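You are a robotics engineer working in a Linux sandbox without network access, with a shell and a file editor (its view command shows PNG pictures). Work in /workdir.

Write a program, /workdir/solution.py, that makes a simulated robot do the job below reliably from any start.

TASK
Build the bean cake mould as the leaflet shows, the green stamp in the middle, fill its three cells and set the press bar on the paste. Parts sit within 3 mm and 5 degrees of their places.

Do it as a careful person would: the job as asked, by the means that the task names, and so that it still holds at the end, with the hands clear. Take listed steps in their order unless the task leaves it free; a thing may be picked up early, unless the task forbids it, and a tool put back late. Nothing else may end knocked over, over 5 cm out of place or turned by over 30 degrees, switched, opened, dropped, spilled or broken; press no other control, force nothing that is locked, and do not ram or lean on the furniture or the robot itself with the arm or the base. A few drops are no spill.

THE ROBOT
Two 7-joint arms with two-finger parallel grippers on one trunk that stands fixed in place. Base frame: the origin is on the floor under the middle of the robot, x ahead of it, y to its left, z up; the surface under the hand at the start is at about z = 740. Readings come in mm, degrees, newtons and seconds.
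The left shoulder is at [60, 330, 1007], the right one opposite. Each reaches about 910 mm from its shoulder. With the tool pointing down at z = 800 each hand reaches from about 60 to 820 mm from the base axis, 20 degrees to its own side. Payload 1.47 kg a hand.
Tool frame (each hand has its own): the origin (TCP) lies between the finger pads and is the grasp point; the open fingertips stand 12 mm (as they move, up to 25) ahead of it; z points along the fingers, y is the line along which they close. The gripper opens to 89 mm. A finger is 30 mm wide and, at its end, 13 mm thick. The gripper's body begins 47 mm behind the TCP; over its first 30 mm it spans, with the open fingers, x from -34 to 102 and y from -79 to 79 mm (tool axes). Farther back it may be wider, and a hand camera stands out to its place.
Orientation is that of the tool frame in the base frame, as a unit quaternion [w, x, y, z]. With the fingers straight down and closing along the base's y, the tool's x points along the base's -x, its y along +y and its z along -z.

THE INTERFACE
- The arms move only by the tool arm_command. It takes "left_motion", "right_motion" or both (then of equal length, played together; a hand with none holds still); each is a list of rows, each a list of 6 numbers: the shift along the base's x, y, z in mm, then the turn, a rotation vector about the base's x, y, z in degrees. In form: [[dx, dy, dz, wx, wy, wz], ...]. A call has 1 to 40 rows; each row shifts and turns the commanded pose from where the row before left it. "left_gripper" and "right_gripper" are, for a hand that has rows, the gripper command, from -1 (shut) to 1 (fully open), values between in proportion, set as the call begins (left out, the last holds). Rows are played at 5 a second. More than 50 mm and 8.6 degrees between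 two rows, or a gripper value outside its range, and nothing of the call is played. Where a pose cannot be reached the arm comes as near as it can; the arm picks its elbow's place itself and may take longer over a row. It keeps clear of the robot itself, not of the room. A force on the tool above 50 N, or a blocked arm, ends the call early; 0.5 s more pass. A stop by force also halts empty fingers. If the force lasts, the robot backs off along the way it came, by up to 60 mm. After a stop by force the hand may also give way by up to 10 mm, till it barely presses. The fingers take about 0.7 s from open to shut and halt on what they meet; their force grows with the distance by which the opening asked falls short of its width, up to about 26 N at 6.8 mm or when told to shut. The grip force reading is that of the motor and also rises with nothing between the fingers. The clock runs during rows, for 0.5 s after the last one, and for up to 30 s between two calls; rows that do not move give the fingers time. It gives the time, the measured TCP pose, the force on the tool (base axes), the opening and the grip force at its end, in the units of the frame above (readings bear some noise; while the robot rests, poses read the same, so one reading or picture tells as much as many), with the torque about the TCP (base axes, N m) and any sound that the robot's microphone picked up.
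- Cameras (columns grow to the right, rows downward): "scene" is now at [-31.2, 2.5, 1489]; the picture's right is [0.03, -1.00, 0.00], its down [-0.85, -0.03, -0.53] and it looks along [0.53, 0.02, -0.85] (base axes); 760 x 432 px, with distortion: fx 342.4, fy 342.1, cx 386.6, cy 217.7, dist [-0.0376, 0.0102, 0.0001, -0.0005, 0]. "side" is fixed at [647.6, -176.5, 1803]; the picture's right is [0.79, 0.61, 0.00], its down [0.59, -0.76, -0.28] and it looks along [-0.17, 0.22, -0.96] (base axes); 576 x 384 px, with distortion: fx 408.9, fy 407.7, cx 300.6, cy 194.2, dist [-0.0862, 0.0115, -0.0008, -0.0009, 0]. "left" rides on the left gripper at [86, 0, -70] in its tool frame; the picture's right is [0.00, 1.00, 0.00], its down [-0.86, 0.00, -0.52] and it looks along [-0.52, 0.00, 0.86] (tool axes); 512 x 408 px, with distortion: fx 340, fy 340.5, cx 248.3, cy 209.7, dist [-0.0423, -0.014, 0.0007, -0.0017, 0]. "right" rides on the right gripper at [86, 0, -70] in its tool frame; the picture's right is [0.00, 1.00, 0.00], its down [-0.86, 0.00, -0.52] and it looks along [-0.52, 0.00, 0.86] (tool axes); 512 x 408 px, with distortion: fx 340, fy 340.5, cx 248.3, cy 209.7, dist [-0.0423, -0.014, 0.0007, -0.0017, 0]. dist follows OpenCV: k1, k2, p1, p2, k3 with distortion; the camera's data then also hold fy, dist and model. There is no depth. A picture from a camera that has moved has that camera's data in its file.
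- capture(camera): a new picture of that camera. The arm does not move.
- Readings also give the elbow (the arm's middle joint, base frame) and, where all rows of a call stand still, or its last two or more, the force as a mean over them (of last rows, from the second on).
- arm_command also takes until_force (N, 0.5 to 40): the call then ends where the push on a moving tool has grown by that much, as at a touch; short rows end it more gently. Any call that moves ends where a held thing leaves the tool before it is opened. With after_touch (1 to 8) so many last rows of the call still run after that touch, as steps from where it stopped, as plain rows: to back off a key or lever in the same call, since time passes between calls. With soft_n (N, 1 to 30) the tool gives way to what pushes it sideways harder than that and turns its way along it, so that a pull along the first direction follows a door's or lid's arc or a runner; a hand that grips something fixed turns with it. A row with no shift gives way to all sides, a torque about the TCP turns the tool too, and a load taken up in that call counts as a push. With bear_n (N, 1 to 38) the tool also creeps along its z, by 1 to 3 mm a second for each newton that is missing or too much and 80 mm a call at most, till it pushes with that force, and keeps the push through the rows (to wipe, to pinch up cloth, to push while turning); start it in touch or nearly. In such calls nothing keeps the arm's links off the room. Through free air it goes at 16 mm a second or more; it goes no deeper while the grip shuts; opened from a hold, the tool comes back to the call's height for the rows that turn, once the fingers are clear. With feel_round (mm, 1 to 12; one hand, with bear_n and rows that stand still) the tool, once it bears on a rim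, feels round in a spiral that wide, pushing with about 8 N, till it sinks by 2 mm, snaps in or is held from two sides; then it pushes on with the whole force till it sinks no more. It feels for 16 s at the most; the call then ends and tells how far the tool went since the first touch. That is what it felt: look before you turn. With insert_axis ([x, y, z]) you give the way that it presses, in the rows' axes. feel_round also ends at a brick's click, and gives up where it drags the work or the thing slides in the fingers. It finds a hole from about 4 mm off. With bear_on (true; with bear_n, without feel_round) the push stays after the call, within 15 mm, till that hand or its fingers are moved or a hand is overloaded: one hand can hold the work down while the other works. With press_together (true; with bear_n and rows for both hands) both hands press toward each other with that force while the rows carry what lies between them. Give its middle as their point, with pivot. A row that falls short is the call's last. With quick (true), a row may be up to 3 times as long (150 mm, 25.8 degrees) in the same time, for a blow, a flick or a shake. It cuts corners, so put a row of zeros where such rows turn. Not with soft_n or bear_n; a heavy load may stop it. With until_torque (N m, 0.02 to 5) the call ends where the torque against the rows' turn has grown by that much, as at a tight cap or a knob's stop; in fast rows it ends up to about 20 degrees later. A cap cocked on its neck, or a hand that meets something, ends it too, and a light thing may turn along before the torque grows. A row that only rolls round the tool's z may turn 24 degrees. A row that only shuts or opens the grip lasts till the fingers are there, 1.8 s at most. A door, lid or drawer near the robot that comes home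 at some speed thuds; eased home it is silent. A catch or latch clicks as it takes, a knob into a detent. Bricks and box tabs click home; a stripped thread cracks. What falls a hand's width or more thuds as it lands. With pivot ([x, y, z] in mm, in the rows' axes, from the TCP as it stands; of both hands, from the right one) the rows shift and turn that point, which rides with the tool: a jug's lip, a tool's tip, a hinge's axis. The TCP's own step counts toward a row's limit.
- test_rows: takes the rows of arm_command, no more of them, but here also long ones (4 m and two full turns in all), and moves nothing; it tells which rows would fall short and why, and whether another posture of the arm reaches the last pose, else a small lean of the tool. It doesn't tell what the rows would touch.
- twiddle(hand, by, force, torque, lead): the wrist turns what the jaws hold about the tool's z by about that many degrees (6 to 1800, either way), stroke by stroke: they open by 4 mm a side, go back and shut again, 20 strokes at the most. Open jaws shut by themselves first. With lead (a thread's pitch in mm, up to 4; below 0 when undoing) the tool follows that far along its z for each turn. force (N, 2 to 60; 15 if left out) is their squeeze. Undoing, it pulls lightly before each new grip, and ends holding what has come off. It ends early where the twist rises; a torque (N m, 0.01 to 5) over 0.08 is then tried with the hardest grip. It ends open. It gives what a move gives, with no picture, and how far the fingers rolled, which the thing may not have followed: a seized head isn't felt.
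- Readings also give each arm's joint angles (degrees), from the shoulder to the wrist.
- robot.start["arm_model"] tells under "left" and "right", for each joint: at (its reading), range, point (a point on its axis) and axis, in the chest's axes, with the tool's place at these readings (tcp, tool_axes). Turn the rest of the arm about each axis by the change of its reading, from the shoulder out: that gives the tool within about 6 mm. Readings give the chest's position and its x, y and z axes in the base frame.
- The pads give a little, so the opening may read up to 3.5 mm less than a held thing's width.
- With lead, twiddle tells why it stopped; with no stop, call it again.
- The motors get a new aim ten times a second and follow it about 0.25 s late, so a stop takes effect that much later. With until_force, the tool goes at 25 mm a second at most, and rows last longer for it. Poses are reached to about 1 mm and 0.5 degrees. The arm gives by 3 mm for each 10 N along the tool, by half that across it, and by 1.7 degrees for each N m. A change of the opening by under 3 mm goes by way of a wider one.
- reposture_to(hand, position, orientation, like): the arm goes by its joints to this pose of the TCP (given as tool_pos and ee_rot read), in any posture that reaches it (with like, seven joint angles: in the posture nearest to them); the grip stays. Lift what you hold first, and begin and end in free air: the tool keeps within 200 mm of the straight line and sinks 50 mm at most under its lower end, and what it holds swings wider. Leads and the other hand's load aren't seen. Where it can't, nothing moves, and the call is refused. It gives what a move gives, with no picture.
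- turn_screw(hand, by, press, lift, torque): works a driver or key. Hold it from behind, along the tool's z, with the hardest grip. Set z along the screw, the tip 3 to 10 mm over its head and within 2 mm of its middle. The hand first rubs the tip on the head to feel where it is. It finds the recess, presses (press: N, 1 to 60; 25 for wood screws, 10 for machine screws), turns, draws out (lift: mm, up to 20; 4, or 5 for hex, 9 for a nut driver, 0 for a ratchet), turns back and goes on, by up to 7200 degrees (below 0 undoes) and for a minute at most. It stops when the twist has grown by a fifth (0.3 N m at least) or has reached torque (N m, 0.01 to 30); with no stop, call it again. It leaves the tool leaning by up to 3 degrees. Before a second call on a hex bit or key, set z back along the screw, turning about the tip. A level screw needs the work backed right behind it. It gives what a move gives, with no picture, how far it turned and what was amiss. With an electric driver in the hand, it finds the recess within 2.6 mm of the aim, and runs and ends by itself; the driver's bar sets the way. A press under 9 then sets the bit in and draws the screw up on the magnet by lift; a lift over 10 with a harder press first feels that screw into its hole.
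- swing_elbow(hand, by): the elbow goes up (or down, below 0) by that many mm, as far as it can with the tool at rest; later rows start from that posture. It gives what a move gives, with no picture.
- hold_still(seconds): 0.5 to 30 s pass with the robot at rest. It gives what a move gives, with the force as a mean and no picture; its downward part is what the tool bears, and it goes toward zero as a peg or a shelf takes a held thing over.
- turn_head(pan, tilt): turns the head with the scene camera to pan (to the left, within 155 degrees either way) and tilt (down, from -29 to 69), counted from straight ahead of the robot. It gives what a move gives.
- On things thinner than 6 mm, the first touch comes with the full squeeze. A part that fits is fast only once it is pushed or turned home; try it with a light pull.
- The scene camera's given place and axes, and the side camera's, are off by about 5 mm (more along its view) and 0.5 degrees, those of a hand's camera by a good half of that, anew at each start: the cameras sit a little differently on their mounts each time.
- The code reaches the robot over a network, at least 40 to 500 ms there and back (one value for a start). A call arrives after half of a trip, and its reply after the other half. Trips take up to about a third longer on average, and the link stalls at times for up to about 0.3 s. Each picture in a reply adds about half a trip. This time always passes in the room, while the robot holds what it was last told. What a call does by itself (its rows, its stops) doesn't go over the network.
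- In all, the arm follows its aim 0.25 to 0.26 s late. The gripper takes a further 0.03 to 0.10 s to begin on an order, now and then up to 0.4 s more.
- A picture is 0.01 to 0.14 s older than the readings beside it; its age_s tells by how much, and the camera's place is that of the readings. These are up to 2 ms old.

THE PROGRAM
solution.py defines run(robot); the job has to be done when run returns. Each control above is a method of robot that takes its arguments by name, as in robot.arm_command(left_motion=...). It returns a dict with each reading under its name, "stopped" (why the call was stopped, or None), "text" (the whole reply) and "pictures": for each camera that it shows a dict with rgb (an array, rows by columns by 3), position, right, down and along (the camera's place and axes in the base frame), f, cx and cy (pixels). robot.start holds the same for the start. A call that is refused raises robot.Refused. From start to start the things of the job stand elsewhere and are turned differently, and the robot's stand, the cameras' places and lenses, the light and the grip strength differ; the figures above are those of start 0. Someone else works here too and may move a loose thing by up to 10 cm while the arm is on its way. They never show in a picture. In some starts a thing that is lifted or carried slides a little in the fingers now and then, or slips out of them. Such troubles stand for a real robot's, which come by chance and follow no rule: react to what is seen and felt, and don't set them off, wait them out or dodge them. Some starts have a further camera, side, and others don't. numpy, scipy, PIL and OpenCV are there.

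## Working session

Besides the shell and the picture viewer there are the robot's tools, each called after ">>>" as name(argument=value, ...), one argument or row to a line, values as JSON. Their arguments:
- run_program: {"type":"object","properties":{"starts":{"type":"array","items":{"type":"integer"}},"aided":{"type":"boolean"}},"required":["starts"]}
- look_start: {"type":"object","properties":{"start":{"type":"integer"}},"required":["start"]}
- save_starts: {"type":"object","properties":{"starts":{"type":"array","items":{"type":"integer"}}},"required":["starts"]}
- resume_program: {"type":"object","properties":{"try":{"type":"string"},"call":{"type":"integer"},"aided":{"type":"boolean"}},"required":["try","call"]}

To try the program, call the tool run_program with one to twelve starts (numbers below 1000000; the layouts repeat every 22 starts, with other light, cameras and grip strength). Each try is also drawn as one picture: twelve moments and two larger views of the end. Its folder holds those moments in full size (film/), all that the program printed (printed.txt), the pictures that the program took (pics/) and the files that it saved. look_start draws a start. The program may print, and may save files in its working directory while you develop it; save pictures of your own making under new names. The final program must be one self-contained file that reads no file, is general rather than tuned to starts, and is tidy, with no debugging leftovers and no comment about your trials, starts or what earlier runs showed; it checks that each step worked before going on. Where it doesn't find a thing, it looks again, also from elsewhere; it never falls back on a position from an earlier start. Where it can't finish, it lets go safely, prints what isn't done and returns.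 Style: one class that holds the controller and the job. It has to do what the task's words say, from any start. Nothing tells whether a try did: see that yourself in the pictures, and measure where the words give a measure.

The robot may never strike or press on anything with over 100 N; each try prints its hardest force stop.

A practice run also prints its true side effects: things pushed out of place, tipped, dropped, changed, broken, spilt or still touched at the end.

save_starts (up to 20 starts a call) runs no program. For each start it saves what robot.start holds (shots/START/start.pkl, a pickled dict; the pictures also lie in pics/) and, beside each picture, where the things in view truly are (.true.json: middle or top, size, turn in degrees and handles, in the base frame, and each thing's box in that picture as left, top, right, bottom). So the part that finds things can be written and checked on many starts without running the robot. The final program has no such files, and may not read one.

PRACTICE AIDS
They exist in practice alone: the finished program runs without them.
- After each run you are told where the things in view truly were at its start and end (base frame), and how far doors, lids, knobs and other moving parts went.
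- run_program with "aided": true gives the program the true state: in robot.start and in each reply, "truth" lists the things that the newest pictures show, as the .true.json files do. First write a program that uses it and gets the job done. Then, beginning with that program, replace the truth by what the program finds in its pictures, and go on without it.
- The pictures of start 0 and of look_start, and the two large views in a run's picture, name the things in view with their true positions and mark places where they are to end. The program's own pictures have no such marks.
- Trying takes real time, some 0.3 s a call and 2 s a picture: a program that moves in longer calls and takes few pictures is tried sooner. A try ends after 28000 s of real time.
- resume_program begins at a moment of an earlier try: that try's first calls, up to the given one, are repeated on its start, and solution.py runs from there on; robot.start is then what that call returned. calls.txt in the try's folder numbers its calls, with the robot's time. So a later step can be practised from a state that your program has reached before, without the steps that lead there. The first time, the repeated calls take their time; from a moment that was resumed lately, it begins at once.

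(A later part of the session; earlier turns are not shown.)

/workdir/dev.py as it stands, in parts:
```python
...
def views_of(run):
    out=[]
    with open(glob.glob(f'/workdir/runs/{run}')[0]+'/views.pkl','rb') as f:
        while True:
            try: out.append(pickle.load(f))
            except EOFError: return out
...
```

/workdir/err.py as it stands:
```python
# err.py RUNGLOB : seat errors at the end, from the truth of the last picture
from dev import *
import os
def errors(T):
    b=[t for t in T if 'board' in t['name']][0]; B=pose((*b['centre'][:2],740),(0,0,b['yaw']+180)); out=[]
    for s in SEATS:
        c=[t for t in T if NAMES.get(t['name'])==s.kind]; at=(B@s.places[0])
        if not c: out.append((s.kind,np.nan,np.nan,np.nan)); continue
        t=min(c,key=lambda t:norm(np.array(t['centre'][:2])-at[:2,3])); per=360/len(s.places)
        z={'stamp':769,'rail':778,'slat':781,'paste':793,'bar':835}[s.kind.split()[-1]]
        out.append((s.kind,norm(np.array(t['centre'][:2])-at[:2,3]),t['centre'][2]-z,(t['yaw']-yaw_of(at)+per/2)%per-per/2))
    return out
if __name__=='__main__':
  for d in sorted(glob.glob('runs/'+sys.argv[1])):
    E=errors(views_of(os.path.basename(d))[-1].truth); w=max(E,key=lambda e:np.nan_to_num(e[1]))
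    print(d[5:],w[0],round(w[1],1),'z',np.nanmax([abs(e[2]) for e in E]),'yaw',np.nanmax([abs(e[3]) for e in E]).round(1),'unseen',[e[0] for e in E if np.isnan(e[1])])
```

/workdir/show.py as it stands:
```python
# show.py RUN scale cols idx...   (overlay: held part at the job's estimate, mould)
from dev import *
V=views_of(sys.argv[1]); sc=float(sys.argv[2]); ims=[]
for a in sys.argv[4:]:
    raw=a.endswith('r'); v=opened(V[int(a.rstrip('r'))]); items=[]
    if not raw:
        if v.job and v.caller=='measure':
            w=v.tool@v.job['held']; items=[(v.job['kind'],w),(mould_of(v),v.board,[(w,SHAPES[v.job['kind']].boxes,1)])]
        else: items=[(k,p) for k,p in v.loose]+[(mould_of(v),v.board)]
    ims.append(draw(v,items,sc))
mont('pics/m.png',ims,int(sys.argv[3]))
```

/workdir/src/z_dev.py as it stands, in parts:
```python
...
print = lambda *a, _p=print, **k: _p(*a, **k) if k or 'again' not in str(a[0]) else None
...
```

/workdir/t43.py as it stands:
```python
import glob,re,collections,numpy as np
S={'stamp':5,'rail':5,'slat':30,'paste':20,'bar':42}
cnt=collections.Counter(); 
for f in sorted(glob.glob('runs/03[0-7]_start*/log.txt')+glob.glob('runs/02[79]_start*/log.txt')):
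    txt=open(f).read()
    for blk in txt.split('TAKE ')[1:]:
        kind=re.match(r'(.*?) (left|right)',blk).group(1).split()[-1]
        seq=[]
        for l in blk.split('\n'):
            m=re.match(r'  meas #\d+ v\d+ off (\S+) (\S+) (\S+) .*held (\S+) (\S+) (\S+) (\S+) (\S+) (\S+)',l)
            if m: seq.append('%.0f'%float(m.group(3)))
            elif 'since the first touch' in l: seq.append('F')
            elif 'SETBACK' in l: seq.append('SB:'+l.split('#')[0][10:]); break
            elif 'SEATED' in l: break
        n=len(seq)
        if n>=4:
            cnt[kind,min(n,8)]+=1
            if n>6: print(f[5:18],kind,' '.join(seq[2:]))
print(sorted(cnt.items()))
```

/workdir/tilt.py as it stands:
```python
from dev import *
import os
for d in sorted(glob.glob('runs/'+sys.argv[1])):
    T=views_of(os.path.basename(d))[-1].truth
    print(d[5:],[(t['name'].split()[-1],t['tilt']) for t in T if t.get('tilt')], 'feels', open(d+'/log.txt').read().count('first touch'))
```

>>> run_program(
  starts=[1039,1046,1038,1040,1048,1049,1050,1051,1052,1053,1054,1055],
  aided=true,
)

```text
start 1039: the program ran to its end; ended at 1017 s after 468 calls; force stops 0; side effects: none; picture: runs/044_start1039/film.png
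truly, at the start (base frame, mm): mould board middle [466.0, -20.0, 796.0], turned -93.0 degrees; mould rail middle [416.0, 340.0, 757.0], turned -79.0 degrees; mould rail middle [493.0, 256.0, 757.0], turned -92.0 degrees; cross slat middle [705.0, 288.0, 755.0], turned -25.0 degrees; cross slat middle [566.0, 313.0, 755.0], turned -78.0 degrees; cross slat middle [655.0, 393.0, 755.0], turned 152.0 degrees; cross slat middle [662.0, 146.0, 755.0], turned -110.0 degrees; flower stamp middle [402.0, -390.0, 748.0], turned 179.0 degrees; ring stamp middle [439.0, -248.0, 748.0], turned 87.0 degrees; lattice stamp middle [657.0, -284.0, 748.0], turned 120.0 degrees; bean paste block middle [752.0, -412.0, 757.0], turned 77.0 degrees; bean paste block middle [472.0, -381.0, 757.0], turned 176.0 degrees; bean paste block middle [673.0, -411.0, 757.0], turned -43.0 degrees; press bar middle [669.0, -72.0, 765.0], turned -84.0 degrees; paste tray middle [559.0, -320.0, 744.0], turned -90.0 degrees
truly, at the end (base frame, mm): mould board middle [465.0, -20.0, 796.0], turned -93.0 degrees; mould rail middle [433.0, -18.0, 778.0], turned -93.0 degrees; mould rail middle [495.0, -22.0, 778.0], turned -93.0 degrees; cross slat middle [466.0, 11.0, 781.0], turned -3.0 degrees; cross slat middle [469.0, 70.0, 781.0], turned 177.0 degrees; cross slat middle [462.0, -50.0, 781.0], turned 176.0 degrees; cross slat middle [459.0, -110.0, 781.0], turned 176.0 degrees; flower stamp middle [468.0, 40.0, 769.0], turned 177.0 degrees; ring stamp middle [465.0, -20.0, 769.0], turned 87.0 degrees; lattice stamp middle [461.0, -80.0, 769.0], turned 87.0 degrees; bean paste block middle [467.0, 40.0, 793.0], turned 87.0 degrees; bean paste block middle [461.0, -80.0, 793.0], turned 176.0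 degrees; bean paste block middle [464.0, -20.0, 793.0], turned -3.0 degrees; press bar middle [465.0, -20.0, 835.0], turned -93.0 degrees; ribbed tin middle [474.0, -680.0, 759.0], turned -90.0 degrees; bean dumpling pack middle [454.0, 755.0, 749.0], turned -86.0 degrees

start 1046: the program ran to its end; ended at 906 s after 465 calls; force stops 0; side effects: none; picture: runs/044_start1046/film.png
truly, at the start (base frame, mm): mould board middle [567.0, -65.0, 796.0], turned -90.0 degrees; mould rail middle [426.0, 241.0, 757.0], turned -91.0 degrees; mould rail middle [585.0, 212.0, 757.0], turned -91.0 degrees; cross slat middle [739.0, 132.0, 755.0], turned 178.0 degrees; cross slat middle [677.0, 209.0, 755.0], turned 162.0 degrees; cross slat middle [542.0, 391.0, 755.0], turned -48.0 degrees; cross slat middle [516.0, 169.0, 755.0], turned 107.0 degrees; flower stamp middle [441.0, -476.0, 748.0], turned -164.0 degrees; ring stamp middle [504.0, -269.0, 748.0], turned 23.0 degrees; lattice stamp middle [473.0, -406.0, 748.0], turned -91.0 degrees; bean paste block middle [616.0, -340.0, 761.0], turned -69.0 degrees; bean paste block middle [707.0, -262.0, 757.0], turned 97.0 degrees; bean paste block middle [814.0, -411.0, 757.0], turned -26.0 degrees; press bar middle [721.0, -31.0, 765.0], turned -87.0 degrees; paste tray middle [603.0, -395.0, 744.0], turned -93.0 degrees
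truly, at the end (base frame, mm): mould board middle [567.0, -65.0, 796.0], turned -90.0 degrees; mould rail middle [536.0, -65.0, 778.0], turned -90.0 degrees; mould rail middle [598.0, -65.0, 778.0], turned -90.0 degrees; cross slat middle [567.0, -95.0, 781.0], turned 180.0 degrees; cross slat middle [567.0, -155.0, 781.0], turned 180.0 degrees; cross slat middle [567.0, 25.0, 781.0], turned 180.0 degrees; cross slat middle [567.0, -35.0, 781.0], turned 180.0 degrees; flower stamp middle [567.0, -5.0, 769.0], turned 180.0 degrees; ring stamp middle [567.0, -65.0, 769.0], turned 0.0 degrees; lattice stamp middle [567.0, -124.0, 769.0], turned -90.0 degrees; bean paste block middle [567.0, -3.0, 793.0], turned 0.0 degrees; bean paste block middle [567.0, -64.0, 793.0], turned 90.0 degrees; bean paste block middle [567.0, -124.0, 793.0], turned 0.0 degrees; press bar middle [566.0, -65.0, 835.0], turned -90.0 degrees; bean dumpling pack middle [504.0, 705.0, 749.0], turned -86.0 degrees; ribbed tin middle [524.0, -730.0, 759.0], turned -90.0 degrees

start 1038: the program ran to its end; ended at 724 s after 420 calls; force stops 0; side effects: none; picture: runs/044_start1038/film.png
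truly, at the start (base frame, mm): mould board middle [552.0, 32.0, 796.0], turned -96.0 degrees; mould rail middle [494.0, 360.0, 757.0], turned -95.0 degrees; mould rail middle [533.0, 332.0, 757.0], turned -90.0 degrees; cross slat middle [854.0, 301.0, 755.0], turned 121.0 degrees; cross slat middle [438.0, 303.0, 755.0], turned -76.0 degrees; cross slat middle [611.0, 298.0, 755.0], turned -23.0 degrees; cross slat middle [745.0, 364.0, 755.0], turned -42.0 degrees; flower stamp middle [468.0, -389.0, 748.0], turned -176.0 degrees; ring stamp middle [734.0, -249.0, 748.0], turned -100.0 degrees; lattice stamp middle [497.0, -242.0, 748.0], turned 65.0 degrees; bean paste block middle [609.0, -314.0, 761.0], turned -172.0 degrees; bean paste block middle [486.0, -317.0, 757.0], turned -24.0 degrees; bean paste block middle [743.0, -364.0, 757.0], turned 151.0 degrees; press bar middle [714.0, 114.0, 765.0], turned -99.0 degrees; paste tray middle [609.0, -270.0, 744.0], turned -90.0 degrees
truly, at the end (base frame, mm): mould board middle [552.0, 32.0, 796.0], turned -96.0 degrees; mould rail middle [583.0, 29.0, 778.0], turned -96.0 degrees; mould rail middle [521.0, 35.0, 778.0], turned -96.0 degrees; cross slat middle [548.0, 2.0, 781.0], turned -6.0 degrees; cross slat middle [561.0, 122.0, 781.0], turned 174.0 degrees; cross slat middle [543.0, -57.0, 781.0], turned 174.0 degrees; cross slat middle [555.0, 62.0, 781.0], turned -6.0 degrees; flower stamp middle [559.0, 92.0, 769.0], turned 174.0 degrees; ring stamp middle [553.0, 32.0, 769.0], turned -96.0 degrees; lattice stamp middle [547.0, -27.0, 769.0], turned 84.0 degrees; bean paste block middle [557.0, 92.0, 793.0], turned -96.0 degrees; bean paste block middle [546.0, -28.0, 793.0], turned -6.0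 degrees; bean paste block middle [552.0, 32.0, 793.0], turned 174.0 degrees; press bar middle [553.0, 33.0, 835.0], turned -96.0 degrees; ribbed tin middle [524.0, -630.0, 759.0], turned -90.0 degrees

start 1040: the program ran to its end; ended at 902 s after 444 calls; force stops 0; side effects: none; picture: runs/044_start1040/film.png
truly, at the start (base frame, mm): mould board middle [590.0, 95.0, 796.0], turned -79.0 degrees; mould rail middle [514.0, 408.0, 757.0], turned -101.0 degrees; mould rail middle [599.0, 477.0, 757.0], turned 94.0 degrees; cross slat middle [749.0, 324.0, 755.0], turned -7.0 degrees; cross slat middle [615.0, 290.0, 755.0], turned 19.0 degrees; cross slat middle [851.0, 469.0, 755.0], turned -57.0 degrees; cross slat middle [767.0, 257.0, 755.0], turned 167.0 degrees; flower stamp middle [779.0, -245.0, 748.0], turned 39.0 degrees; ring stamp middle [533.0, -113.0, 748.0], turned -121.0 degrees; lattice stamp middle [514.0, -208.0, 748.0], turned 74.0 degrees; bean paste block middle [654.0, -237.0, 761.0], turned -132.0 degrees; bean paste block middle [863.0, -281.0, 757.0], turned 118.0 degrees; bean paste block middle [537.0, -329.0, 757.0], turned 150.0 degrees; press bar middle [755.0, -8.0, 765.0], turned -92.0 degrees; paste tray middle [644.0, -234.0, 744.0], turned -89.0 degrees
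truly, at the end (base frame, mm): mould board middle [589.0, 94.0, 796.0], turned -79.0 degrees; mould rail middle [558.0, 87.0, 778.0], turned -79.0 degrees; mould rail middle [619.0, 100.0, 778.0], turned 101.0 degrees; cross slat middle [605.0, 5.0, 781.0], turned 11.0 degrees; cross slat middle [571.0, 182.0, 781.0], turned 11.0 degrees; cross slat middle [594.0, 64.0, 781.0], turned 12.0 degrees; cross slat middle [582.0, 123.0, 781.0], turned -169.0 degrees; flower stamp middle [578.0, 153.0, 769.0], turned 101.0 degrees; ring stamp middle [589.0, 94.0, 769.0], turned -79.0 degrees; lattice stamp middle [600.0, 35.0, 769.0], turned 101.0 degrees; bean paste block middle [589.0, 94.0, 793.0], turned -79.0 degrees; bean paste block middle [599.0, 34.0, 793.0], turned -169.0 degrees; bean paste block middle [577.0, 153.0, 793.0], turned -169.0 degrees; press bar middle [589.0, 94.0, 835.0], turned -79.0 degrees; ribbed tin middle [574.0, -580.0, 759.0], turned -90.0 degrees

start 1048: the program ran to its end; ended at 1137 s after 527 calls; force stops 0; side effects: none; picture: runs/044_start1048/film.png
truly, at the start (base frame, mm): mould board middle [489.0, -70.0, 796.0], turned -90.0 degrees; mould rail middle [456.0, 319.0, 757.0], turned 64.0 degrees; mould rail middle [542.0, 376.0, 757.0], turned -88.0 degrees; cross slat middle [643.0, 255.0, 755.0], turned -26.0 degrees; cross slat middle [601.0, 140.0, 755.0], turned -42.0 degrees; cross slat middle [435.0, 124.0, 755.0], turned -155.0 degrees; cross slat middle [674.0, 344.0, 755.0], turned 169.0 degrees; flower stamp middle [433.0, -437.0, 748.0], turned 142.0 degrees; ring stamp middle [646.0, -261.0, 748.0], turned -11.0 degrees; lattice stamp middle [768.0, -369.0, 748.0], turned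 175.0 degrees; bean paste block middle [625.0, -327.0, 757.0], turned 174.0 degrees; bean paste block middle [432.0, -276.0, 757.0], turned 13.0 degrees; bean paste block middle [526.0, -419.0, 761.0], turned 140.0 degrees; press bar middle [647.0, -72.0, 765.0], turned 104.0 degrees; paste tray middle [534.0, -360.0, 744.0], turned -89.0 degrees
truly, at the end (base frame, mm): mould board middle [478.0, -70.0, 796.0], turned -93.0 degrees; mould rail middle [447.0, -69.0, 778.0], turned 87.0 degrees; mould rail middle [509.0, -72.0, 778.0], turned -92.0 degrees; cross slat middle [479.0, -41.0, 781.0], turned -2.0 degrees; cross slat middle [482.0, 20.0, 781.0], turned 178.0 degrees; cross slat middle [477.0, -100.0, 781.0], turned 178.0 degrees; cross slat middle [474.0, -161.0, 781.0], turned 178.0 degrees; flower stamp middle [481.0, -11.0, 769.0], turned 178.0 degrees; ring stamp middle [478.0, -70.0, 769.0], turned -3.0 degrees; lattice stamp middle [476.0, -130.0, 769.0], turned 177.0 degrees; bean paste block middle [480.0, -10.0, 793.0], turned 178.0 degrees; bean paste block middle [475.0, -130.0, 793.0], turned -3.0 degrees; bean paste block middle [479.0, -70.0, 793.0], turned 178.0 degrees; press bar middle [478.0, -70.0, 835.0], turned 87.0 degrees; bean dumpling pack middle [454.0, 705.0, 749.0], turned -86.0 degrees; ribbed tin middle [474.0, -730.0, 759.0], turned -90.0 degrees

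start 1049: the program ran to its end; ended at 891 s after 458 calls; force stops 0; side effects: none; picture: runs/044_start1049/film.png
truly, at the start (base frame, mm): mould board middle [546.0, 98.0, 796.0], turned -97.0 degrees; mould rail middle [492.0, 389.0, 757.0], turned -94.0 degrees; mould rail middle [641.0, 536.0, 757.0], turned 102.0 degrees; cross slat middle [809.0, 500.0, 755.0], turned 70.0 degrees; cross slat middle [546.0, 373.0, 755.0], turned -103.0 degrees; cross slat middle [591.0, 325.0, 755.0], turned 91.0 degrees; cross slat middle [674.0, 280.0, 755.0], turned -3.0 degrees; flower stamp middle [491.0, -325.0, 748.0], turned 124.0 degrees; ring stamp middle [494.0, -141.0, 748.0], turned 58.0 degrees; lattice stamp middle [439.0, -235.0, 748.0], turned -86.0 degrees; bean paste block middle [818.0, -105.0, 757.0], turned 10.0 degrees; bean paste block middle [741.0, -275.0, 757.0], turned -122.0 degrees; bean paste block middle [741.0, -154.0, 757.0], turned 175.0 degrees; press bar middle [707.0, 62.0, 765.0], turned -85.0 degrees; paste tray middle [609.0, -220.0, 744.0], turned -90.0 degrees
truly, at the end (base frame, mm): mould board middle [543.0, 92.0, 796.0], turned -97.0 degrees; mould rail middle [512.0, 95.0, 778.0], turned -97.0 degrees; mould rail middle [574.0, 88.0, 778.0], turned 83.0 degrees; cross slat middle [540.0, 61.0, 781.0], turned -7.0 degrees; cross slat middle [553.0, 181.0, 781.0], turned 173.0 degrees; cross slat middle [533.0, 2.0, 781.0], turned -7.0 degrees; cross slat middle [546.0, 121.0, 781.0], turned -7.0 degrees; flower stamp middle [551.0, 152.0, 769.0], turned 173.0 degrees; ring stamp middle [544.0, 91.0, 769.0], turned 83.0 degrees; lattice stamp middle [536.0, 32.0, 769.0], turned -97.0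 degrees; bean paste block middle [536.0, 32.0, 793.0], turned 83.0 degrees; bean paste block middle [544.0, 92.0, 793.0], turned -96.0 degrees; bean paste block middle [550.0, 151.0, 793.0], turned 174.0 degrees; press bar middle [543.0, 91.0, 835.0], turned -97.0 degrees; ribbed tin middle [524.0, -580.0, 759.0], turned -90.0 degrees

start 1050: the program ran to its end; ended at 761 s after 423 calls; force stops 0; side effects: none; picture: runs/044_start1050/film.png
truly, at the start (base frame, mm): mould board middle [484.0, -99.0, 796.0], turned -86.0 degrees; mould rail middle [441.0, 278.0, 757.0], turned -92.0 degrees; mould rail middle [504.0, 328.0, 757.0], turned -98.0 degrees; cross slat middle [788.0, 199.0, 755.0], turned -144.0 degrees; cross slat middle [709.0, 70.0, 755.0], turned 77.0 degrees; cross slat middle [487.0, 145.0, 755.0], turned 3.0 degrees; cross slat middle [641.0, 198.0, 755.0], turned 9.0 degrees; flower stamp middle [649.0, -440.0, 748.0], turned -5.0 degrees; ring stamp middle [442.0, -406.0, 748.0], turned 110.0 degrees; lattice stamp middle [445.0, -298.0, 748.0], turned -48.0 degrees; bean paste block middle [631.0, -584.0, 757.0], turned -43.0 degrees; bean paste block middle [723.0, -427.0, 757.0], turned 25.0 degrees; bean paste block middle [616.0, -240.0, 757.0], turned 170.0 degrees; press bar middle [640.0, -15.0, 765.0], turned -88.0 degrees; paste tray middle [559.0, -420.0, 744.0], turned -90.0 degrees; leaflet middle [845.0, -119.0, 873.0], turned -89.0 degrees
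truly, at the end (base frame, mm): mould board middle [484.0, -99.0, 796.0], turned -86.0 degrees; mould rail middle [514.0, -96.0, 778.0], turned -86.0 degrees; mould rail middle [452.0, -101.0, 778.0], turned -86.0 degrees; cross slat middle [490.0, -188.0, 781.0], turned -176.0 degrees; cross slat middle [485.0, -128.0, 781.0], turned 4.0 degrees; cross slat middle [476.0, -8.0, 781.0], turned 4.0 degrees; cross slat middle [481.0, -69.0, 781.0], turned 4.0 degrees; flower stamp middle [479.0, -39.0, 769.0], turned 4.0 degrees; ring stamp middle [484.0, -99.0, 769.0], turned -176.0 degrees; lattice stamp middle [489.0, -158.0, 769.0], turned -86.0 degrees; bean paste block middle [479.0, -40.0, 793.0], turned 5.0 degrees; bean paste block middle [489.0, -159.0, 793.0], turned 95.0 degrees; bean paste block middle [483.0, -100.0, 793.0], turned -176.0 degrees; press bar middle [484.0, -98.0, 835.0], turned -86.0 degrees; bean dumpling pack middle [454.0, 655.0, 749.0], turned -86.0 degrees; paste tray middle [559.0, -420.0, 744.0], turned -90.0 degrees

start 1051: the program ran to its end; ended at 794 s after 417 calls; force stops 0; side effects: none; picture: runs/044_start1051/film.png
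truly, at the start (base frame, mm): mould board middle [575.0, -71.0, 796.0], turned -90.0 degrees; mould rail middle [520.0, 217.0, 757.0], turned -81.0 degrees; mould rail middle [731.0, 296.0, 757.0], turned 157.0 degrees; cross slat middle [782.0, 201.0, 755.0], turned -13.0 degrees; cross slat middle [702.0, 404.0, 755.0], turned -46.0 degrees; cross slat middle [681.0, 140.0, 755.0], turned -171.0 degrees; cross slat middle [567.0, 181.0, 755.0], turned 91.0 degrees; flower stamp middle [559.0, -445.0, 748.0], turned 175.0 degrees; ring stamp middle [576.0, -366.0, 748.0], turned 97.0 degrees; lattice stamp middle [505.0, -312.0, 748.0], turned 174.0 degrees; bean paste block middle [583.0, -270.0, 757.0], turned -63.0 degrees; bean paste block middle [669.0, -302.0, 761.0], turned -48.0 degrees; bean paste block middle [782.0, -321.0, 757.0], turned 7.0 degrees; press bar middle [738.0, -63.0, 765.0], turned -68.0 degrees; paste tray middle [666.0, -371.0, 744.0], turned -89.0 degrees
truly, at the end (base frame, mm): mould board middle [575.0, -71.0, 796.0], turned -90.0 degrees; mould rail middle [544.0, -71.0, 778.0], turned -90.0 degrees; mould rail middle [606.0, -71.0, 778.0], turned 90.0 degrees; cross slat middle [576.0, -102.0, 781.0], turned 0.0 degrees; cross slat middle [575.0, -42.0, 781.0], turned 0.0 degrees; cross slat middle [576.0, -161.0, 781.0], turned -180.0 degrees; cross slat middle [575.0, 19.0, 781.0], turned 0.0 degrees; flower stamp middle [575.0, -12.0, 769.0], turned -180.0 degrees; ring stamp middle [575.0, -71.0, 769.0], turned 90.0 degrees; lattice stamp middle [575.0, -131.0, 769.0], turned -180.0 degrees; bean paste block middle [575.0, -11.0, 793.0], turned 1.0 degrees; bean paste block middle [574.0, -71.0, 793.0], turned 0.0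 degrees; bean paste block middle [575.0, -132.0, 793.0], turned 90.0 degrees; press bar middle [575.0, -71.0, 835.0], turned -90.0 degrees; bean dumpling pack middle [554.0, 705.0, 749.0], turned -86.0 degrees

start 1052: the program ran to its end; ended at 1052 s after 540 calls; force stops 0; side effects: none; picture: runs/044_start1052/film.png
truly, at the start (base frame, mm): mould board middle [508.0, 32.0, 796.0], turned -90.0 degrees; mould rail middle [483.0, 312.0, 757.0], turned 102.0 degrees; mould rail middle [551.0, 334.0, 757.0], turned -90.0 degrees; cross slat middle [764.0, 311.0, 755.0], turned 99.0 degrees; cross slat middle [526.0, 541.0, 755.0], turned 115.0 degrees; cross slat middle [677.0, 197.0, 755.0], turned 16.0 degrees; cross slat middle [623.0, 288.0, 755.0], turned 137.0 degrees; flower stamp middle [722.0, -157.0, 748.0], turned -96.0 degrees; ring stamp middle [516.0, -175.0, 748.0], turned 155.0 degrees; lattice stamp middle [506.0, -302.0, 748.0], turned 46.0 degrees; bean paste block middle [563.0, -413.0, 757.0], turned -89.0 degrees; bean paste block middle [722.0, -27.0, 757.0], turned 125.0 degrees; bean paste block middle [485.0, -383.0, 757.0], turned 158.0 degrees; press bar middle [633.0, 20.0, 765.0], turned 92.0 degrees; paste tray middle [609.0, -270.0, 744.0], turned -90.0 degrees
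truly, at the end (base frame, mm): mould board middle [506.0, 30.0, 796.0], turned -89.0 degrees; mould rail middle [537.0, 31.0, 778.0], turned 91.0 degrees; mould rail middle [475.0, 29.0, 778.0], turned -89.0 degrees; cross slat middle [504.0, 120.0, 781.0], turned 1.0 degrees; cross slat middle [506.0, 0.0, 781.0], turned 1.0 degrees; cross slat middle [505.0, 60.0, 781.0], turned 1.0 degrees; cross slat middle [507.0, -60.0, 781.0], turned 2.0 degrees; flower stamp middle [505.0, 89.0, 769.0], turned -89.0 degrees; ring stamp middle [506.0, 30.0, 769.0], turned -179.0 degrees; lattice stamp middle [507.0, -30.0, 769.0], turned 91.0 degrees; bean paste block middle [504.0, 90.0, 793.0], turned 1.0 degrees; bean paste block middle [506.0, -31.0, 793.0], turned -179.0 degrees; bean paste block middle [505.0, 30.0, 793.0], turned -179.0 degrees; press bar middle [505.0, 30.0, 835.0], turned 91.0 degrees; ribbed tin middle [524.0, -630.0, 759.0], turned -90.0 degrees

start 1053: the program ran to its end; ended at 927 s after 449 calls; force stops 0; side effects: none; picture: runs/044_start1053/film.png
truly, at the start (base frame, mm): mould board middle [526.0, -63.0, 796.0], turned -88.0 degrees; mould rail middle [443.0, 227.0, 757.0], turned -93.0 degrees; mould rail middle [521.0, 251.0, 757.0], turned -86.0 degrees; cross slat middle [822.0, 274.0, 755.0], turned 1.0 degrees; cross slat middle [637.0, 65.0, 755.0], turned 83.0 degrees; cross slat middle [662.0, 250.0, 755.0], turned -6.0 degrees; cross slat middle [747.0, 364.0, 755.0], turned 72.0 degrees; flower stamp middle [740.0, -328.0, 748.0], turned -72.0 degrees; ring stamp middle [506.0, -257.0, 748.0], turned 112.0 degrees; lattice stamp middle [505.0, -381.0, 748.0], turned -63.0 degrees; bean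 paste block middle [708.0, -215.0, 757.0], turned 92.0 degrees; bean paste block middle [720.0, -438.0, 757.0], turned -76.0 degrees; bean paste block middle [509.0, -475.0, 757.0], turned 95.0 degrees; press bar middle [743.0, -20.0, 765.0], turned -90.0 degrees; paste tray middle [609.0, -370.0, 744.0], turned -90.0 degrees
truly, at the end (base frame, mm): mould board middle [525.0, -63.0, 796.0], turned -88.0 degrees; mould rail middle [494.0, -64.0, 778.0], turned -88.0 degrees; mould rail middle [556.0, -61.0, 778.0], turned -88.0 degrees; cross slat middle [527.0, -92.0, 781.0], turned 3.0 degrees; cross slat middle [529.0, -153.0, 781.0], turned 2.0 degrees; cross slat middle [525.0, -33.0, 781.0], turned 3.0 degrees; cross slat middle [521.0, 27.0, 781.0], turned 2.0 degrees; flower stamp middle [523.0, -2.0, 769.0], turned 2.0 degrees; ring stamp middle [525.0, -62.0, 769.0], turned 92.0 degrees; lattice stamp middle [528.0, -123.0, 769.0], turned 2.0 degrees; bean paste block middle [526.0, -63.0, 793.0], turned 92.0 degrees; bean paste block middle [528.0, -123.0, 793.0], turned -88.0 degrees; bean paste block middle [524.0, -2.0, 793.0], turned -177.0 degrees; press bar middle [525.0, -63.0, 835.0], turned -88.0 degrees; bean dumpling pack middle [504.0, 705.0, 749.0], turned -86.0 degrees; ribbed tin middle [524.0, -730.0, 759.0], turned -90.0 degrees

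start 1054: the program ran to its end; ended at 942 s after 464 calls; force stops 0; side effects: none; picture: runs/044_start1054/film.png
truly, at the start (base frame, mm): mould board middle [568.0, -6.0, 796.0], turned -99.0 degrees; mould rail middle [438.0, 389.0, 757.0], turned 92.0 degrees; mould rail middle [524.0, 318.0, 757.0], turned 73.0 degrees; cross slat middle [812.0, 399.0, 755.0], turned -62.0 degrees; cross slat middle [609.0, 397.0, 755.0], turned -64.0 degrees; cross slat middle [607.0, 242.0, 755.0], turned -90.0 degrees; cross slat middle [675.0, 313.0, 755.0], turned 81.0 degrees; flower stamp middle [482.0, -428.0, 748.0], turned 126.0 degrees; ring stamp middle [511.0, -224.0, 748.0], turned 105.0 degrees; lattice stamp middle [704.0, -289.0, 748.0], turned 51.0 degrees; bean paste block middle [513.0, -351.0, 757.0], turned 100.0 degrees; bean paste block middle [600.0, -359.0, 761.0], turned -14.0 degrees; bean paste block middle [777.0, -321.0, 757.0], turned -78.0 degrees; press bar middle [717.0, -39.0, 765.0], turned -91.0 degrees
truly, at the end (base frame, mm): mould board middle [568.0, -6.0, 796.0], turned -99.0 degrees; mould rail middle [598.0, -11.0, 778.0], turned 81.0 degrees; mould rail middle [537.0, -1.0, 778.0], turned 81.0 degrees; cross slat middle [563.0, -36.0, 781.0], turned -9.0 degrees; cross slat middle [573.0, 23.0, 781.0], turned 171.0 degrees; cross slat middle [553.0, -95.0, 781.0], turned 171.0 degrees; cross slat middle [582.0, 83.0, 781.0], turned -9.0 degrees; flower stamp middle [578.0, 53.0, 769.0], turned 171.0 degrees; ring stamp middle [568.0, -5.0, 769.0], turned 81.0 degrees; lattice stamp middle [559.0, -65.0, 769.0], turned -9.0 degrees; bean paste block middle [578.0, 54.0, 793.0], turned 81.0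 degrees; bean paste block middle [567.0, -5.0, 793.0], turned -9.0 degrees; bean paste block middle [558.0, -66.0, 793.0], turned -9.0 degrees; press bar middle [567.0, -6.0, 835.0], turned -99.0 degrees; ribbed tin middle [524.0, -680.0, 759.0], turned -90.0 degrees; bean dumpling pack middle [504.0, 755.0, 749.0], turned -86.0 degrees

start 1055: the program ran to its end; ended at 853 s after 470 calls; force stops 0; side effects: none; picture: runs/044_start1055/film.png
truly, at the start (base frame, mm): mould board middle [480.0, -98.0, 796.0], turned -98.0 degrees; mould rail middle [442.0, 179.0, 757.0], turned -93.0 degrees; mould rail middle [477.0, 193.0, 757.0], turned -90.0 degrees; cross slat middle [531.0, 222.0, 755.0], turned -120.0 degrees; cross slat middle [703.0, 328.0, 755.0], turned 177.0 degrees; cross slat middle [619.0, 202.0, 755.0], turned 85.0 degrees; cross slat middle [587.0, 109.0, 755.0], turned -19.0 degrees; flower stamp middle [417.0, -512.0, 748.0], turned -99.0 degrees; ring stamp middle [433.0, -327.0, 748.0], turned -119.0 degrees; lattice stamp middle [439.0, -440.0, 748.0], turned -80.0 degrees; bean paste block middle [548.0, -419.0, 761.0], turned 73.0 degrees; bean paste block middle [610.0, -564.0, 757.0], turned -159.0 degrees; bean paste block middle [646.0, -381.0, 757.0], turned -147.0 degrees; press bar middle [657.0, -190.0, 765.0], turned -98.0 degrees; paste tray middle [547.0, -426.0, 744.0], turned -87.0 degrees
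truly, at the end (base frame, mm): mould board middle [477.0, -98.0, 796.0], turned -97.0 degrees; mould rail middle [509.0, -102.0, 778.0], turned -97.0 degrees; mould rail middle [447.0, -94.0, 778.0], turned -97.0 degrees; cross slat middle [489.0, -8.0, 781.0], turned 173.0 degrees; cross slat middle [474.0, -128.0, 781.0], turned 173.0 degrees; cross slat middle [466.0, -187.0, 781.0], turned -7.0 degrees; cross slat middle [481.0, -68.0, 781.0], turned -7.0 degrees; flower stamp middle [486.0, -38.0, 769.0], turned -97.0 degrees; ring stamp middle [478.0, -98.0, 769.0], turned -97.0 degrees; lattice stamp middle [470.0, -157.0, 769.0], turned -97.0 degrees; bean paste block middle [469.0, -158.0, 793.0], turned 83.0 degrees; bean paste block middle [478.0, -98.0, 793.0], turned -97.0 degrees; bean paste block middle [485.0, -38.0, 793.0], turned -97.0 degrees; press bar middle [478.0, -98.0, 835.0], turned -97.0 degrees; bean dumpling pack middle [454.0, 655.0, 749.0], turned -86.0 degrees; paste tray middle [547.0, -426.0, 744.0], turned -87.0 degrees
```

```bash
cd /workdir; python3 sm.py '044*' | cut -c1-210; sed -i "s#runs/03\[0-7\]_start\*/log.txt')+glob.glob('runs/02\[79\]_start\*/log.txt')#runs/'+sys.argv[1]+'/log.txt')#; s/^import glob/import sys,glob/" t43.py; python3 t43.py '044*'; python3 err.py '044*' | tail -15; python3 tilt.py '044*' | tail
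```

```text
044_start1048 stamp 8 4 3 5 5 7 4 F 0
044_start1052 slat 33 16 3 30 16 33 3 F 2 32 2 2 SB:it does not go in 
[(('bar', 4), 12), (('paste', 4), 36), (('rail', 4), 20), (('rail', 5), 1), (('rail', 6), 3), (('slat', 4), 32), (('slat', 5), 5), (('slat', 6), 11), (('slat', 8), 1), (('stamp', 4), 27), (('stamp', 5), 2), (('stamp', 6), 6), (('stamp', 8), 1)]
044_start1038 black stamp 1.4 z 0.0 yaw 0.0 unseen []
044_start1039 slat 1.4 z 0.0 yaw 1.0 unseen []
044_start1040 paste 1.8 z 0.0 yaw 1.0 unseen []
044_start1046 paste 2.0 z 0.0 yaw 0.0 unseen []
044_start1048 slat 1.3 z 0.0 yaw 1.0 unseen []
044_start1049 green stamp 1.4 z 0.0 yaw 1.0 unseen []
044_start1050 slat 2.1 z 0.0 yaw 1.0 unseen []
044_start1051 slat 1.4 z 0.0 yaw 1.0 unseen []
044_start1052 paste 1.5 z 0.0 yaw 1.0 unseen []
044_start1053 paste 1.5 z 0.0 yaw 1.0 unseen []
044_start1054 paste 1.4 z 0.0 yaw 0.0 unseen []
044_start1055 red stamp 1.7 z 0.0 yaw 0.0 unseen []
044_start1040 [] feels 2
044_start1046 [] feels 2
044_start1048 [] feels 3
044_start1049 [] feels 4
044_start1050 [] feels 0
044_start1051 [] feels 0
044_start1052 [] feels 3
044_start1053 [] feels 3
044_start1054 [] feels 2
044_start1055 [] feels 2Traceback (most recent call last):
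  File "/workdir/sm.py", line 9, in <module>
    m=re.search(r'tilt (\d+) cant (-?\d+)',s); cur=f'{k}{hand[0].upper()}{v}'+(f'/l{m[1]}' if m[1]!='0' else '')+(f'/c{m[2]}' if m[2]!='0' else '')+':'; out.append(cur); h0=None; n=0
                                                                                              ~^^^
TypeError: 'NoneType' object is not subscriptable
```

```bash
cd /workdir; sed -i "s/tilt (\\\\d+) cant (-?\\\\d+)/tilt (\\\\d+) (?:cant|tilts) (\\\\S+)/; s/if m\[2\]!='0' else/if m[2] not in ('0','False') else/" sm.py; grep -h "SETBACK\|FOUND\|RESCUE\|SEARCH\|DRAG\|UNSEATED\|NOT SEATED\|CRASH\|UNFIN" -H runs/044*/log.txt | cut -c10-170; grep -B18 "SETBACK it does not" runs/044_start1052/log.txt | cut -c1-190; grep -A16 "TAKE .* stamp" runs/044_start1048/log.txt | grep -B12 "first touch" | cut -c1-190 | head -40
```

```text
start1039/log.txt:  SETBACK it is no longer there #371 v118 last 473 -381 -1 board -360 -31
start1039/log.txt:  FOUND #383 v121 484 -330 16 yaw 86 tilt 0 true 483 -330 17 yaw 176 tilt 0
start1040/log.txt:  SETBACK it is not seen in its seat #79 v22 last 591 96 21 board 1 -0
start1040/log.txt:  FOUND #93 v25 590 95 31 yaw 101 tilt 0 true 590 96 29 yaw -79 tilt 0
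start1046/log.txt: SEARCH #149 v45 rail ['426 241 740 -0 0 89', '585 211 740 -0 -0 89']
start1046/log.txt:  SETBACK it was not carried over #373 v120 last 654 -224 67 board -160 -88
start1046/log.txt:  FOUND #386 v123 704 -276 16 yaw -105 tilt 1 true 704 -276 17 yaw -15 tilt 0
start1048/log.txt: SEARCH #141 v43 black stamp []
start1048/log.txt: SEARCH #163 v49 black stamp ['768 -369 740 0 1 -5']
start1048/log.txt:  SETBACK the hand did not get there #295 v92 last 643 255 -0 board 327 -154
start1048/log.txt:  FOUND #309 v95 643 255 15 yaw 154 tilt 0 true 643 255 15 yaw -26 tilt 0
start1052/log.txt:  SETBACK it was not carried over #70 v18 last 565 -117 120 board -149 -57
start1052/log.txt:  FOUND #81 v21 550 -155 14 yaw 71 tilt 19 true 550 -155 13 yaw 161 tilt 19
start1052/log.txt:  SETBACK it does not go in #262 v84 last 505 121 28 board 91 -0
start1052/log.txt:  FOUND #280 v88 520 540 16 yaw 115 tilt 0 true 521 540 15 yaw 115 tilt 0
start1053/log.txt:  SETBACK it was not carried over #150 v45 last 576 126 61 board 188 -57
start1053/log.txt:  FOUND #162 v48 553 182 30 yaw 95 tilt 7 true 552 183 31 yaw -86 tilt 7
start1054/log.txt:  SETBACK it is no longer there #108 v32 last 704 -289 -0 board -258 -180
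start1054/log.txt:  FOUND #121 v35 731 -274 10 yaw 51 tilt 2 true 731 -274 8 yaw 51 tilt 0
start1055/log.txt:  SETBACK it is no longer there #346 v111 last 645 -381 -0 board -259 -202
start1055/log.txt:  FOUND #360 v114 696 -455 16 yaw 33 tilt 1 true 695 -455 17 yaw -147 tilt 0
  refind True 0.2 -0.6 -0.0 0.1 sup 1.00
  refind True -0.3 0.0 -0.0 -0.2 sup 1.00
  refind True 0.2 0.0 -0.0 -0.0 sup 0.97
  took True #227 v71 open 10.3 held 0.0 0.0 1.0 0.0 -0.0 0.0
  meas #231 v72 off -1.4 -0.3 95.0 -0.1 0.5 -0.3 | held 1.1 0.4 -0.5 -0.1 0.2 0.3 sup 0.98x2 | board 0.0 -0.1 0.3 -0.1 0.85 | land 1.2 -0.7 -0.7 0.1 F -0 1 -0
  meas #233 v73 off 0.7 0.3 44.8 0.0 0.2 -0.3 | held 1.2 0.3 -0.3 -0.1 0.3 0.3 sup 0.98x2 | board -0.2 0.1 -0.1 0.0 0.86 | land -0.1 0.1 0.3 0.3 F 1 0 -0
  meas #235 v74 off 0.0 -0.8 33.2 0.1 0.2 -0.3 | held 1.2 0.3 -0.4 -0.1 0.3 0.3 sup 0.98x2 | board 0.1 -0.3 -0.1 -0.0 0.89 | land -0.3 -0.3 0.0 0.3 F -0 0 -0
  meas #238 v75 off 0.7 -0.3 15.5 0.0 0.1 -0.3 | held 1.6 0.4 -1.3 -0.1 0.3 0.2 sup 0.98x2 | board 0.2 0.3 -0.5 0.2 0.88 | land -0.3 0.2 0.1 0.2 F 1 1 -0
  meas #241 v76 off 0.1 -0.2 2.8 0.7 0.4 0.1 | held 1.4 0.5 -1.0 -0.1 0.3 0.1 sup 0.98x2 | board -0.4 -0.2 -0.6 0.1 0.71 | land 0.1 -0.6 0.1 -0.1 F 3 1 3
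  meas #243 v77 off -3.8 -1.4 29.8 0.2 0.1 0.4 | held 1.3 0.4 -0.6 -0.0 0.3 0.1 sup 0.98x2 | board 0.3 -0.1 1.0 -0.3 0.82 | land 1.8 -0.7 2.7 -0.2 F -1 -0 -1
  meas #246 v78 off -1.8 -1.1 16.3 0.2 0.0 0.0 | held 1.5 0.4 -1.3 -0.0 0.2 0.1 sup 0.98x2 | board 0.3 -0.3 0.1 -0.0 0.84 | land 2.6 -1.0 1.3 -0.1 F 0 1 1
  meas #248 v79 off -1.1 -1.8 32.9 0.1 0.5 -0.0 | held 1.3 0.4 -0.7 -0.0 0.3 0.1 sup 0.98x2 | board -0.1 0.2 -0.0 0.0 0.83 | land 2.8 -2.1 0.8 -0.0 F 0 0 -1
  meas #251 v80 off 0.1 -0.3 2.6 0.1 0.4 -0.2 | held 1.4 0.5 -1.0 -0.0 0.3 0.0 sup 0.98x2 | board -0.5 0.2 -1.1 0.2 0.72 | land 2.5 -2.1 1.3 -0.0 F 1 -1 1
  #252 arm_command: the left tool went since the first touch: [-0.9, -0.3, -0.1] | stopped in row 5 (left hand): it sank and bears again, or is held from two sides; the commanded pose is now
  meas #254 v81 off 0.1 -0.6 2.3 0.4 0.7 -0.1 | held 1.5 0.4 -1.2 -0.0 0.2 0.1 sup 0.98x2 | board 0.2 0.5 0.3 0.3 0.75 | land 0.2 -0.5 0.3 -0.0 F -0 1 1
  meas #256 v82 off 1.8 1.2 31.7 -0.1 0.1 0.2 | held 1.3 0.4 -0.6 -0.0 0.3 0.1 sup 0.98x2 | board 0.2 0.2 0.8 -0.2 0.85 | land 0.6 0.2 0.2 0.1 F 0 0 -1
  meas #259 v83 off 0.6 -1.1 2.0 -0.1 0.3 0.1 | held 1.5 0.4 -1.2 -0.0 0.3 0.1 sup 0.98x2 | board 0.2 -0.2 -0.3 0.1 0.84 | land -0.1 -0.7 0.0 -0.1 F 0 0 1
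  meas #262 v84 off 0.4 -0.0 2.1 0.2 -0.3 0.5 | held 1.5 0.4 -1.6 -0.0 0.2 0.1 sup 0.98x2 | board -0.0 0.7 -0.5 0.4 0.71 | land -0.0 -0.6 0.2 -0.1 F 2 2 4
  SETBACK it does not go in #262 v84 last 505 121 28 board 91 -0
  refind True 0.1 0.0 -0.1 0.0 sup 0.96
  refind True -0.6 0.1 -0.0 0.2 sup 0.99
  took True #90 v26 open 47.1 held -0.1 0.0 -0.2 0.0 0.0 0.0
  meas #94 v27 off -0.3 0.0 38.8 -0.0 -0.0 0.5 | held -0.2 0.4 -0.2 0.0 0.1 -0.3 sup 0.99x2 | board -0.3 0.5 0.6 0.0 0.97 | land 0.8 0.2 -0.1 -0.2 F 1 -0 0
  meas #96 v28 off 1.9 1.1 21.3 0.0 8.5 -0.0 | held -7.3 0.4 -0.6 0.0 8.7 -0.3 sup 0.91x47 | board 0.1 -0.1 -0.3 0.0 0.95 | land 1.4 -0.5 -0.3 0.1 F -1 1 1
  meas #98 v29 off -0.0 -0.0 8.5 0.1 -0.3 0.0 | held -7.3 0.4 -0.6 -0.0 8.6 -0.3 sup 0.92x2 | board -0.0 0.1 -0.0 0.0 0.87 | land 1.4 -1.0 -0.7 0.0 F -0 0 -1
  meas #101 v30 off -0.4 0.5 3.5 -0.0 -8.5 0.0 | held -0.3 0.5 -0.7 0.0 0.4 -0.2 sup 0.99x47 | board 0.1 -0.2 -0.0 0.0 0.96 | land -0.6 -0.9 0.1 -0.1 F 2 1 1
  meas #104 v31 off -2.4 0.3 3.1 -0.2 -7.9 -1.0 | held -0.4 0.4 -0.7 0.0 0.7 -0.1 sup 0.99x2 | board 0.4 2.0 0.2 0.3 0.61 | land -0.3 0.2 -0.2 -0.0 F 4 2 4
  meas #106 v32 off 2.9 3.0 5.4 0.2 0.0 -0.8 | held -0.4 0.5 -0.8 0.0 0.8 -0.0 sup 0.99x2 | board -1.4 2.1 -0.1 0.6 0.95 | land -0.1 4.4 2.7 0.1 F -1 -0 1
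  meas #109 v33 off 2.1 3.1 5.2 0.4 -0.6 -0.3 | held -0.3 0.4 -0.9 0.0 0.5 0.1 sup 0.99x2 | board -0.7 -0.3 -0.3 -0.0 0.98 | land -0.3 0.0 0.3 -0.0 F -0 0 2
  meas #111 v34 off -0.6 -2.2 7.4 0.4 0.4 -0.1 | held -0.3 0.4 -0.9 0.0 0.5 0.1 sup 0.99x2 | board 0.1 -0.1 0.3 -0.0 0.98 | land -0.2 0.7 0.3 0.2 F -0 0 -1
  meas #114 v35 off 0.4 -0.6 4.4 0.4 0.5 -0.2 | held -0.3 0.4 -0.9 0.0 0.5 0.1 sup 0.99x2 | board -0.0 0.3 -0.2 -0.0 0.98 | land -0.7 0.8 0.0 0.1 F -1 -1 0
  #115 arm_command: the right tool went since the first touch: [-1.4, -2.3, -4.1] | stopped in row 5 (right hand): it sank and bears again, or is held from two sides; the commanded pose is n
```

```bash
cd /workdir; python3 - <<'E'
from dev import *
V=views_of('044_start1052')
for i in (76,80,81,83,84): print(i,[(t['centre'],t['tilt']) for t in V[i].truth if 'slat' in t['name'] and abs(t['centre'][1]-120)<10])
E
grep -B6 "SETBACK the hand did not" runs/044_start1048/log.txt | cut -c1-330; grep -B5 "SETBACK" runs/044_start1040/log.txt | cut -c1-190; python3 show.py 044_start1048 1.5 2 28 29; cp pics/m.png pics/m1.png; python3 show.py 044_start1040 1.5 2 21 22; python3 -c "
import cv2,numpy as np
cv2.imwrite('pics/m.png',np.vstack([cv2.imread('pics/m1.png'),cv2.imread('pics/m.png')]))"
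```

```text
76 [([507.0, 120.0, 781.0], 0)]
80 [([507.0, 120.0, 781.0], 0)]
81 [([506.0, 119.0, 781.0], 0)]
83 [([507.0, 119.0, 781.0], 0)]
84 [([505.0, 120.0, 781.0], 0)]
  meas #286 v90 off 1.2 -0.8 13.7 -0.1 0.2 0.1 | held 0.3 0.2 -1.5 0.1 -0.1 -0.1 sup 0.98x2 | board -0.0 0.1 -0.3 -0.0 0.96 | land -1.1 -0.3 -0.3 -0.0 F 0 0 -0
  #287 arm_command: the left tool went since the first touch: [-0.8, 0.1, -13.1] | stopped in row 5 (left hand): it sank and bears again, or is held from two sides; the commanded pose is now the measured one
  meas #289 v91 off 1.2 -0.3 0.6 0.4 -0.3 0.1 | held 0.3 0.2 -1.7 0.1 -0.1 -0.2 sup 0.98x2 | board -0.2 0.1 -0.0 -0.1 0.86 | land -0.7 -0.5 -0.3 -0.0 F -1 -0 0
  SEATED #292 v92 -1.0 0.3 sup 0.99
TAKE slat left #292 v92 t=654 at 643 255 740 154 cost 34.4 tilt 24 tilts False cam 154 tool tilt 24
  #295 arm_command: left hand out of reach, approached as far as the arm can: row 8 (row 8: the arm is stretched; short by 14.0 mm and 0.0 degrees)
  SETBACK the hand did not get there #295 v92 last 643 255 -0 board 327 -154
  took True #65 v17 open 47.3 held -0.2 0.0 -0.3 0.0 0.0 0.0
  meas #69 v18 off 0.4 -0.5 38.9 0.1 -0.2 -0.0 | held -0.3 0.3 -0.2 0.0 0.3 -0.2 sup 0.92x2 | board 0.0 -0.4 0.3 -0.0 0.99 | land 0.5 0.7 -0.3 0.2 F -0 -1 -1
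  meas #71 v19 off 0.6 -0.4 20.6 0.2 -0.7 -0.0 | held -0.6 0.3 -0.5 0.0 0.8 -0.2 sup 0.92x2 | board -0.0 0.2 -0.0 0.0 0.99 | land 0.9 0.7 -0.3 0.1 F 0 1 -0
  meas #73 v20 off 0.6 -0.0 8.8 0.0 0.1 -0.1 | held -0.7 0.3 -0.3 0.0 0.9 -0.2 sup 0.90x2 | board 0.1 0.0 -0.1 0.0 0.97 | land 1.3 0.5 -0.9 -0.0 F -0 -0 -0
  meas #76 v21 off 0.5 -0.4 0.3 0.0 -0.0 -0.1 | held -0.8 0.4 -0.3 0.0 0.9 -0.1 sup 0.98x2 | board -0.0 -0.3 0.1 0.0 0.74 | land 1.5 1.2 -3.5 0.0 F -0 -2 3
  SETBACK it is not seen in its seat #79 v22 last 591 96 21 board 1 -0
```

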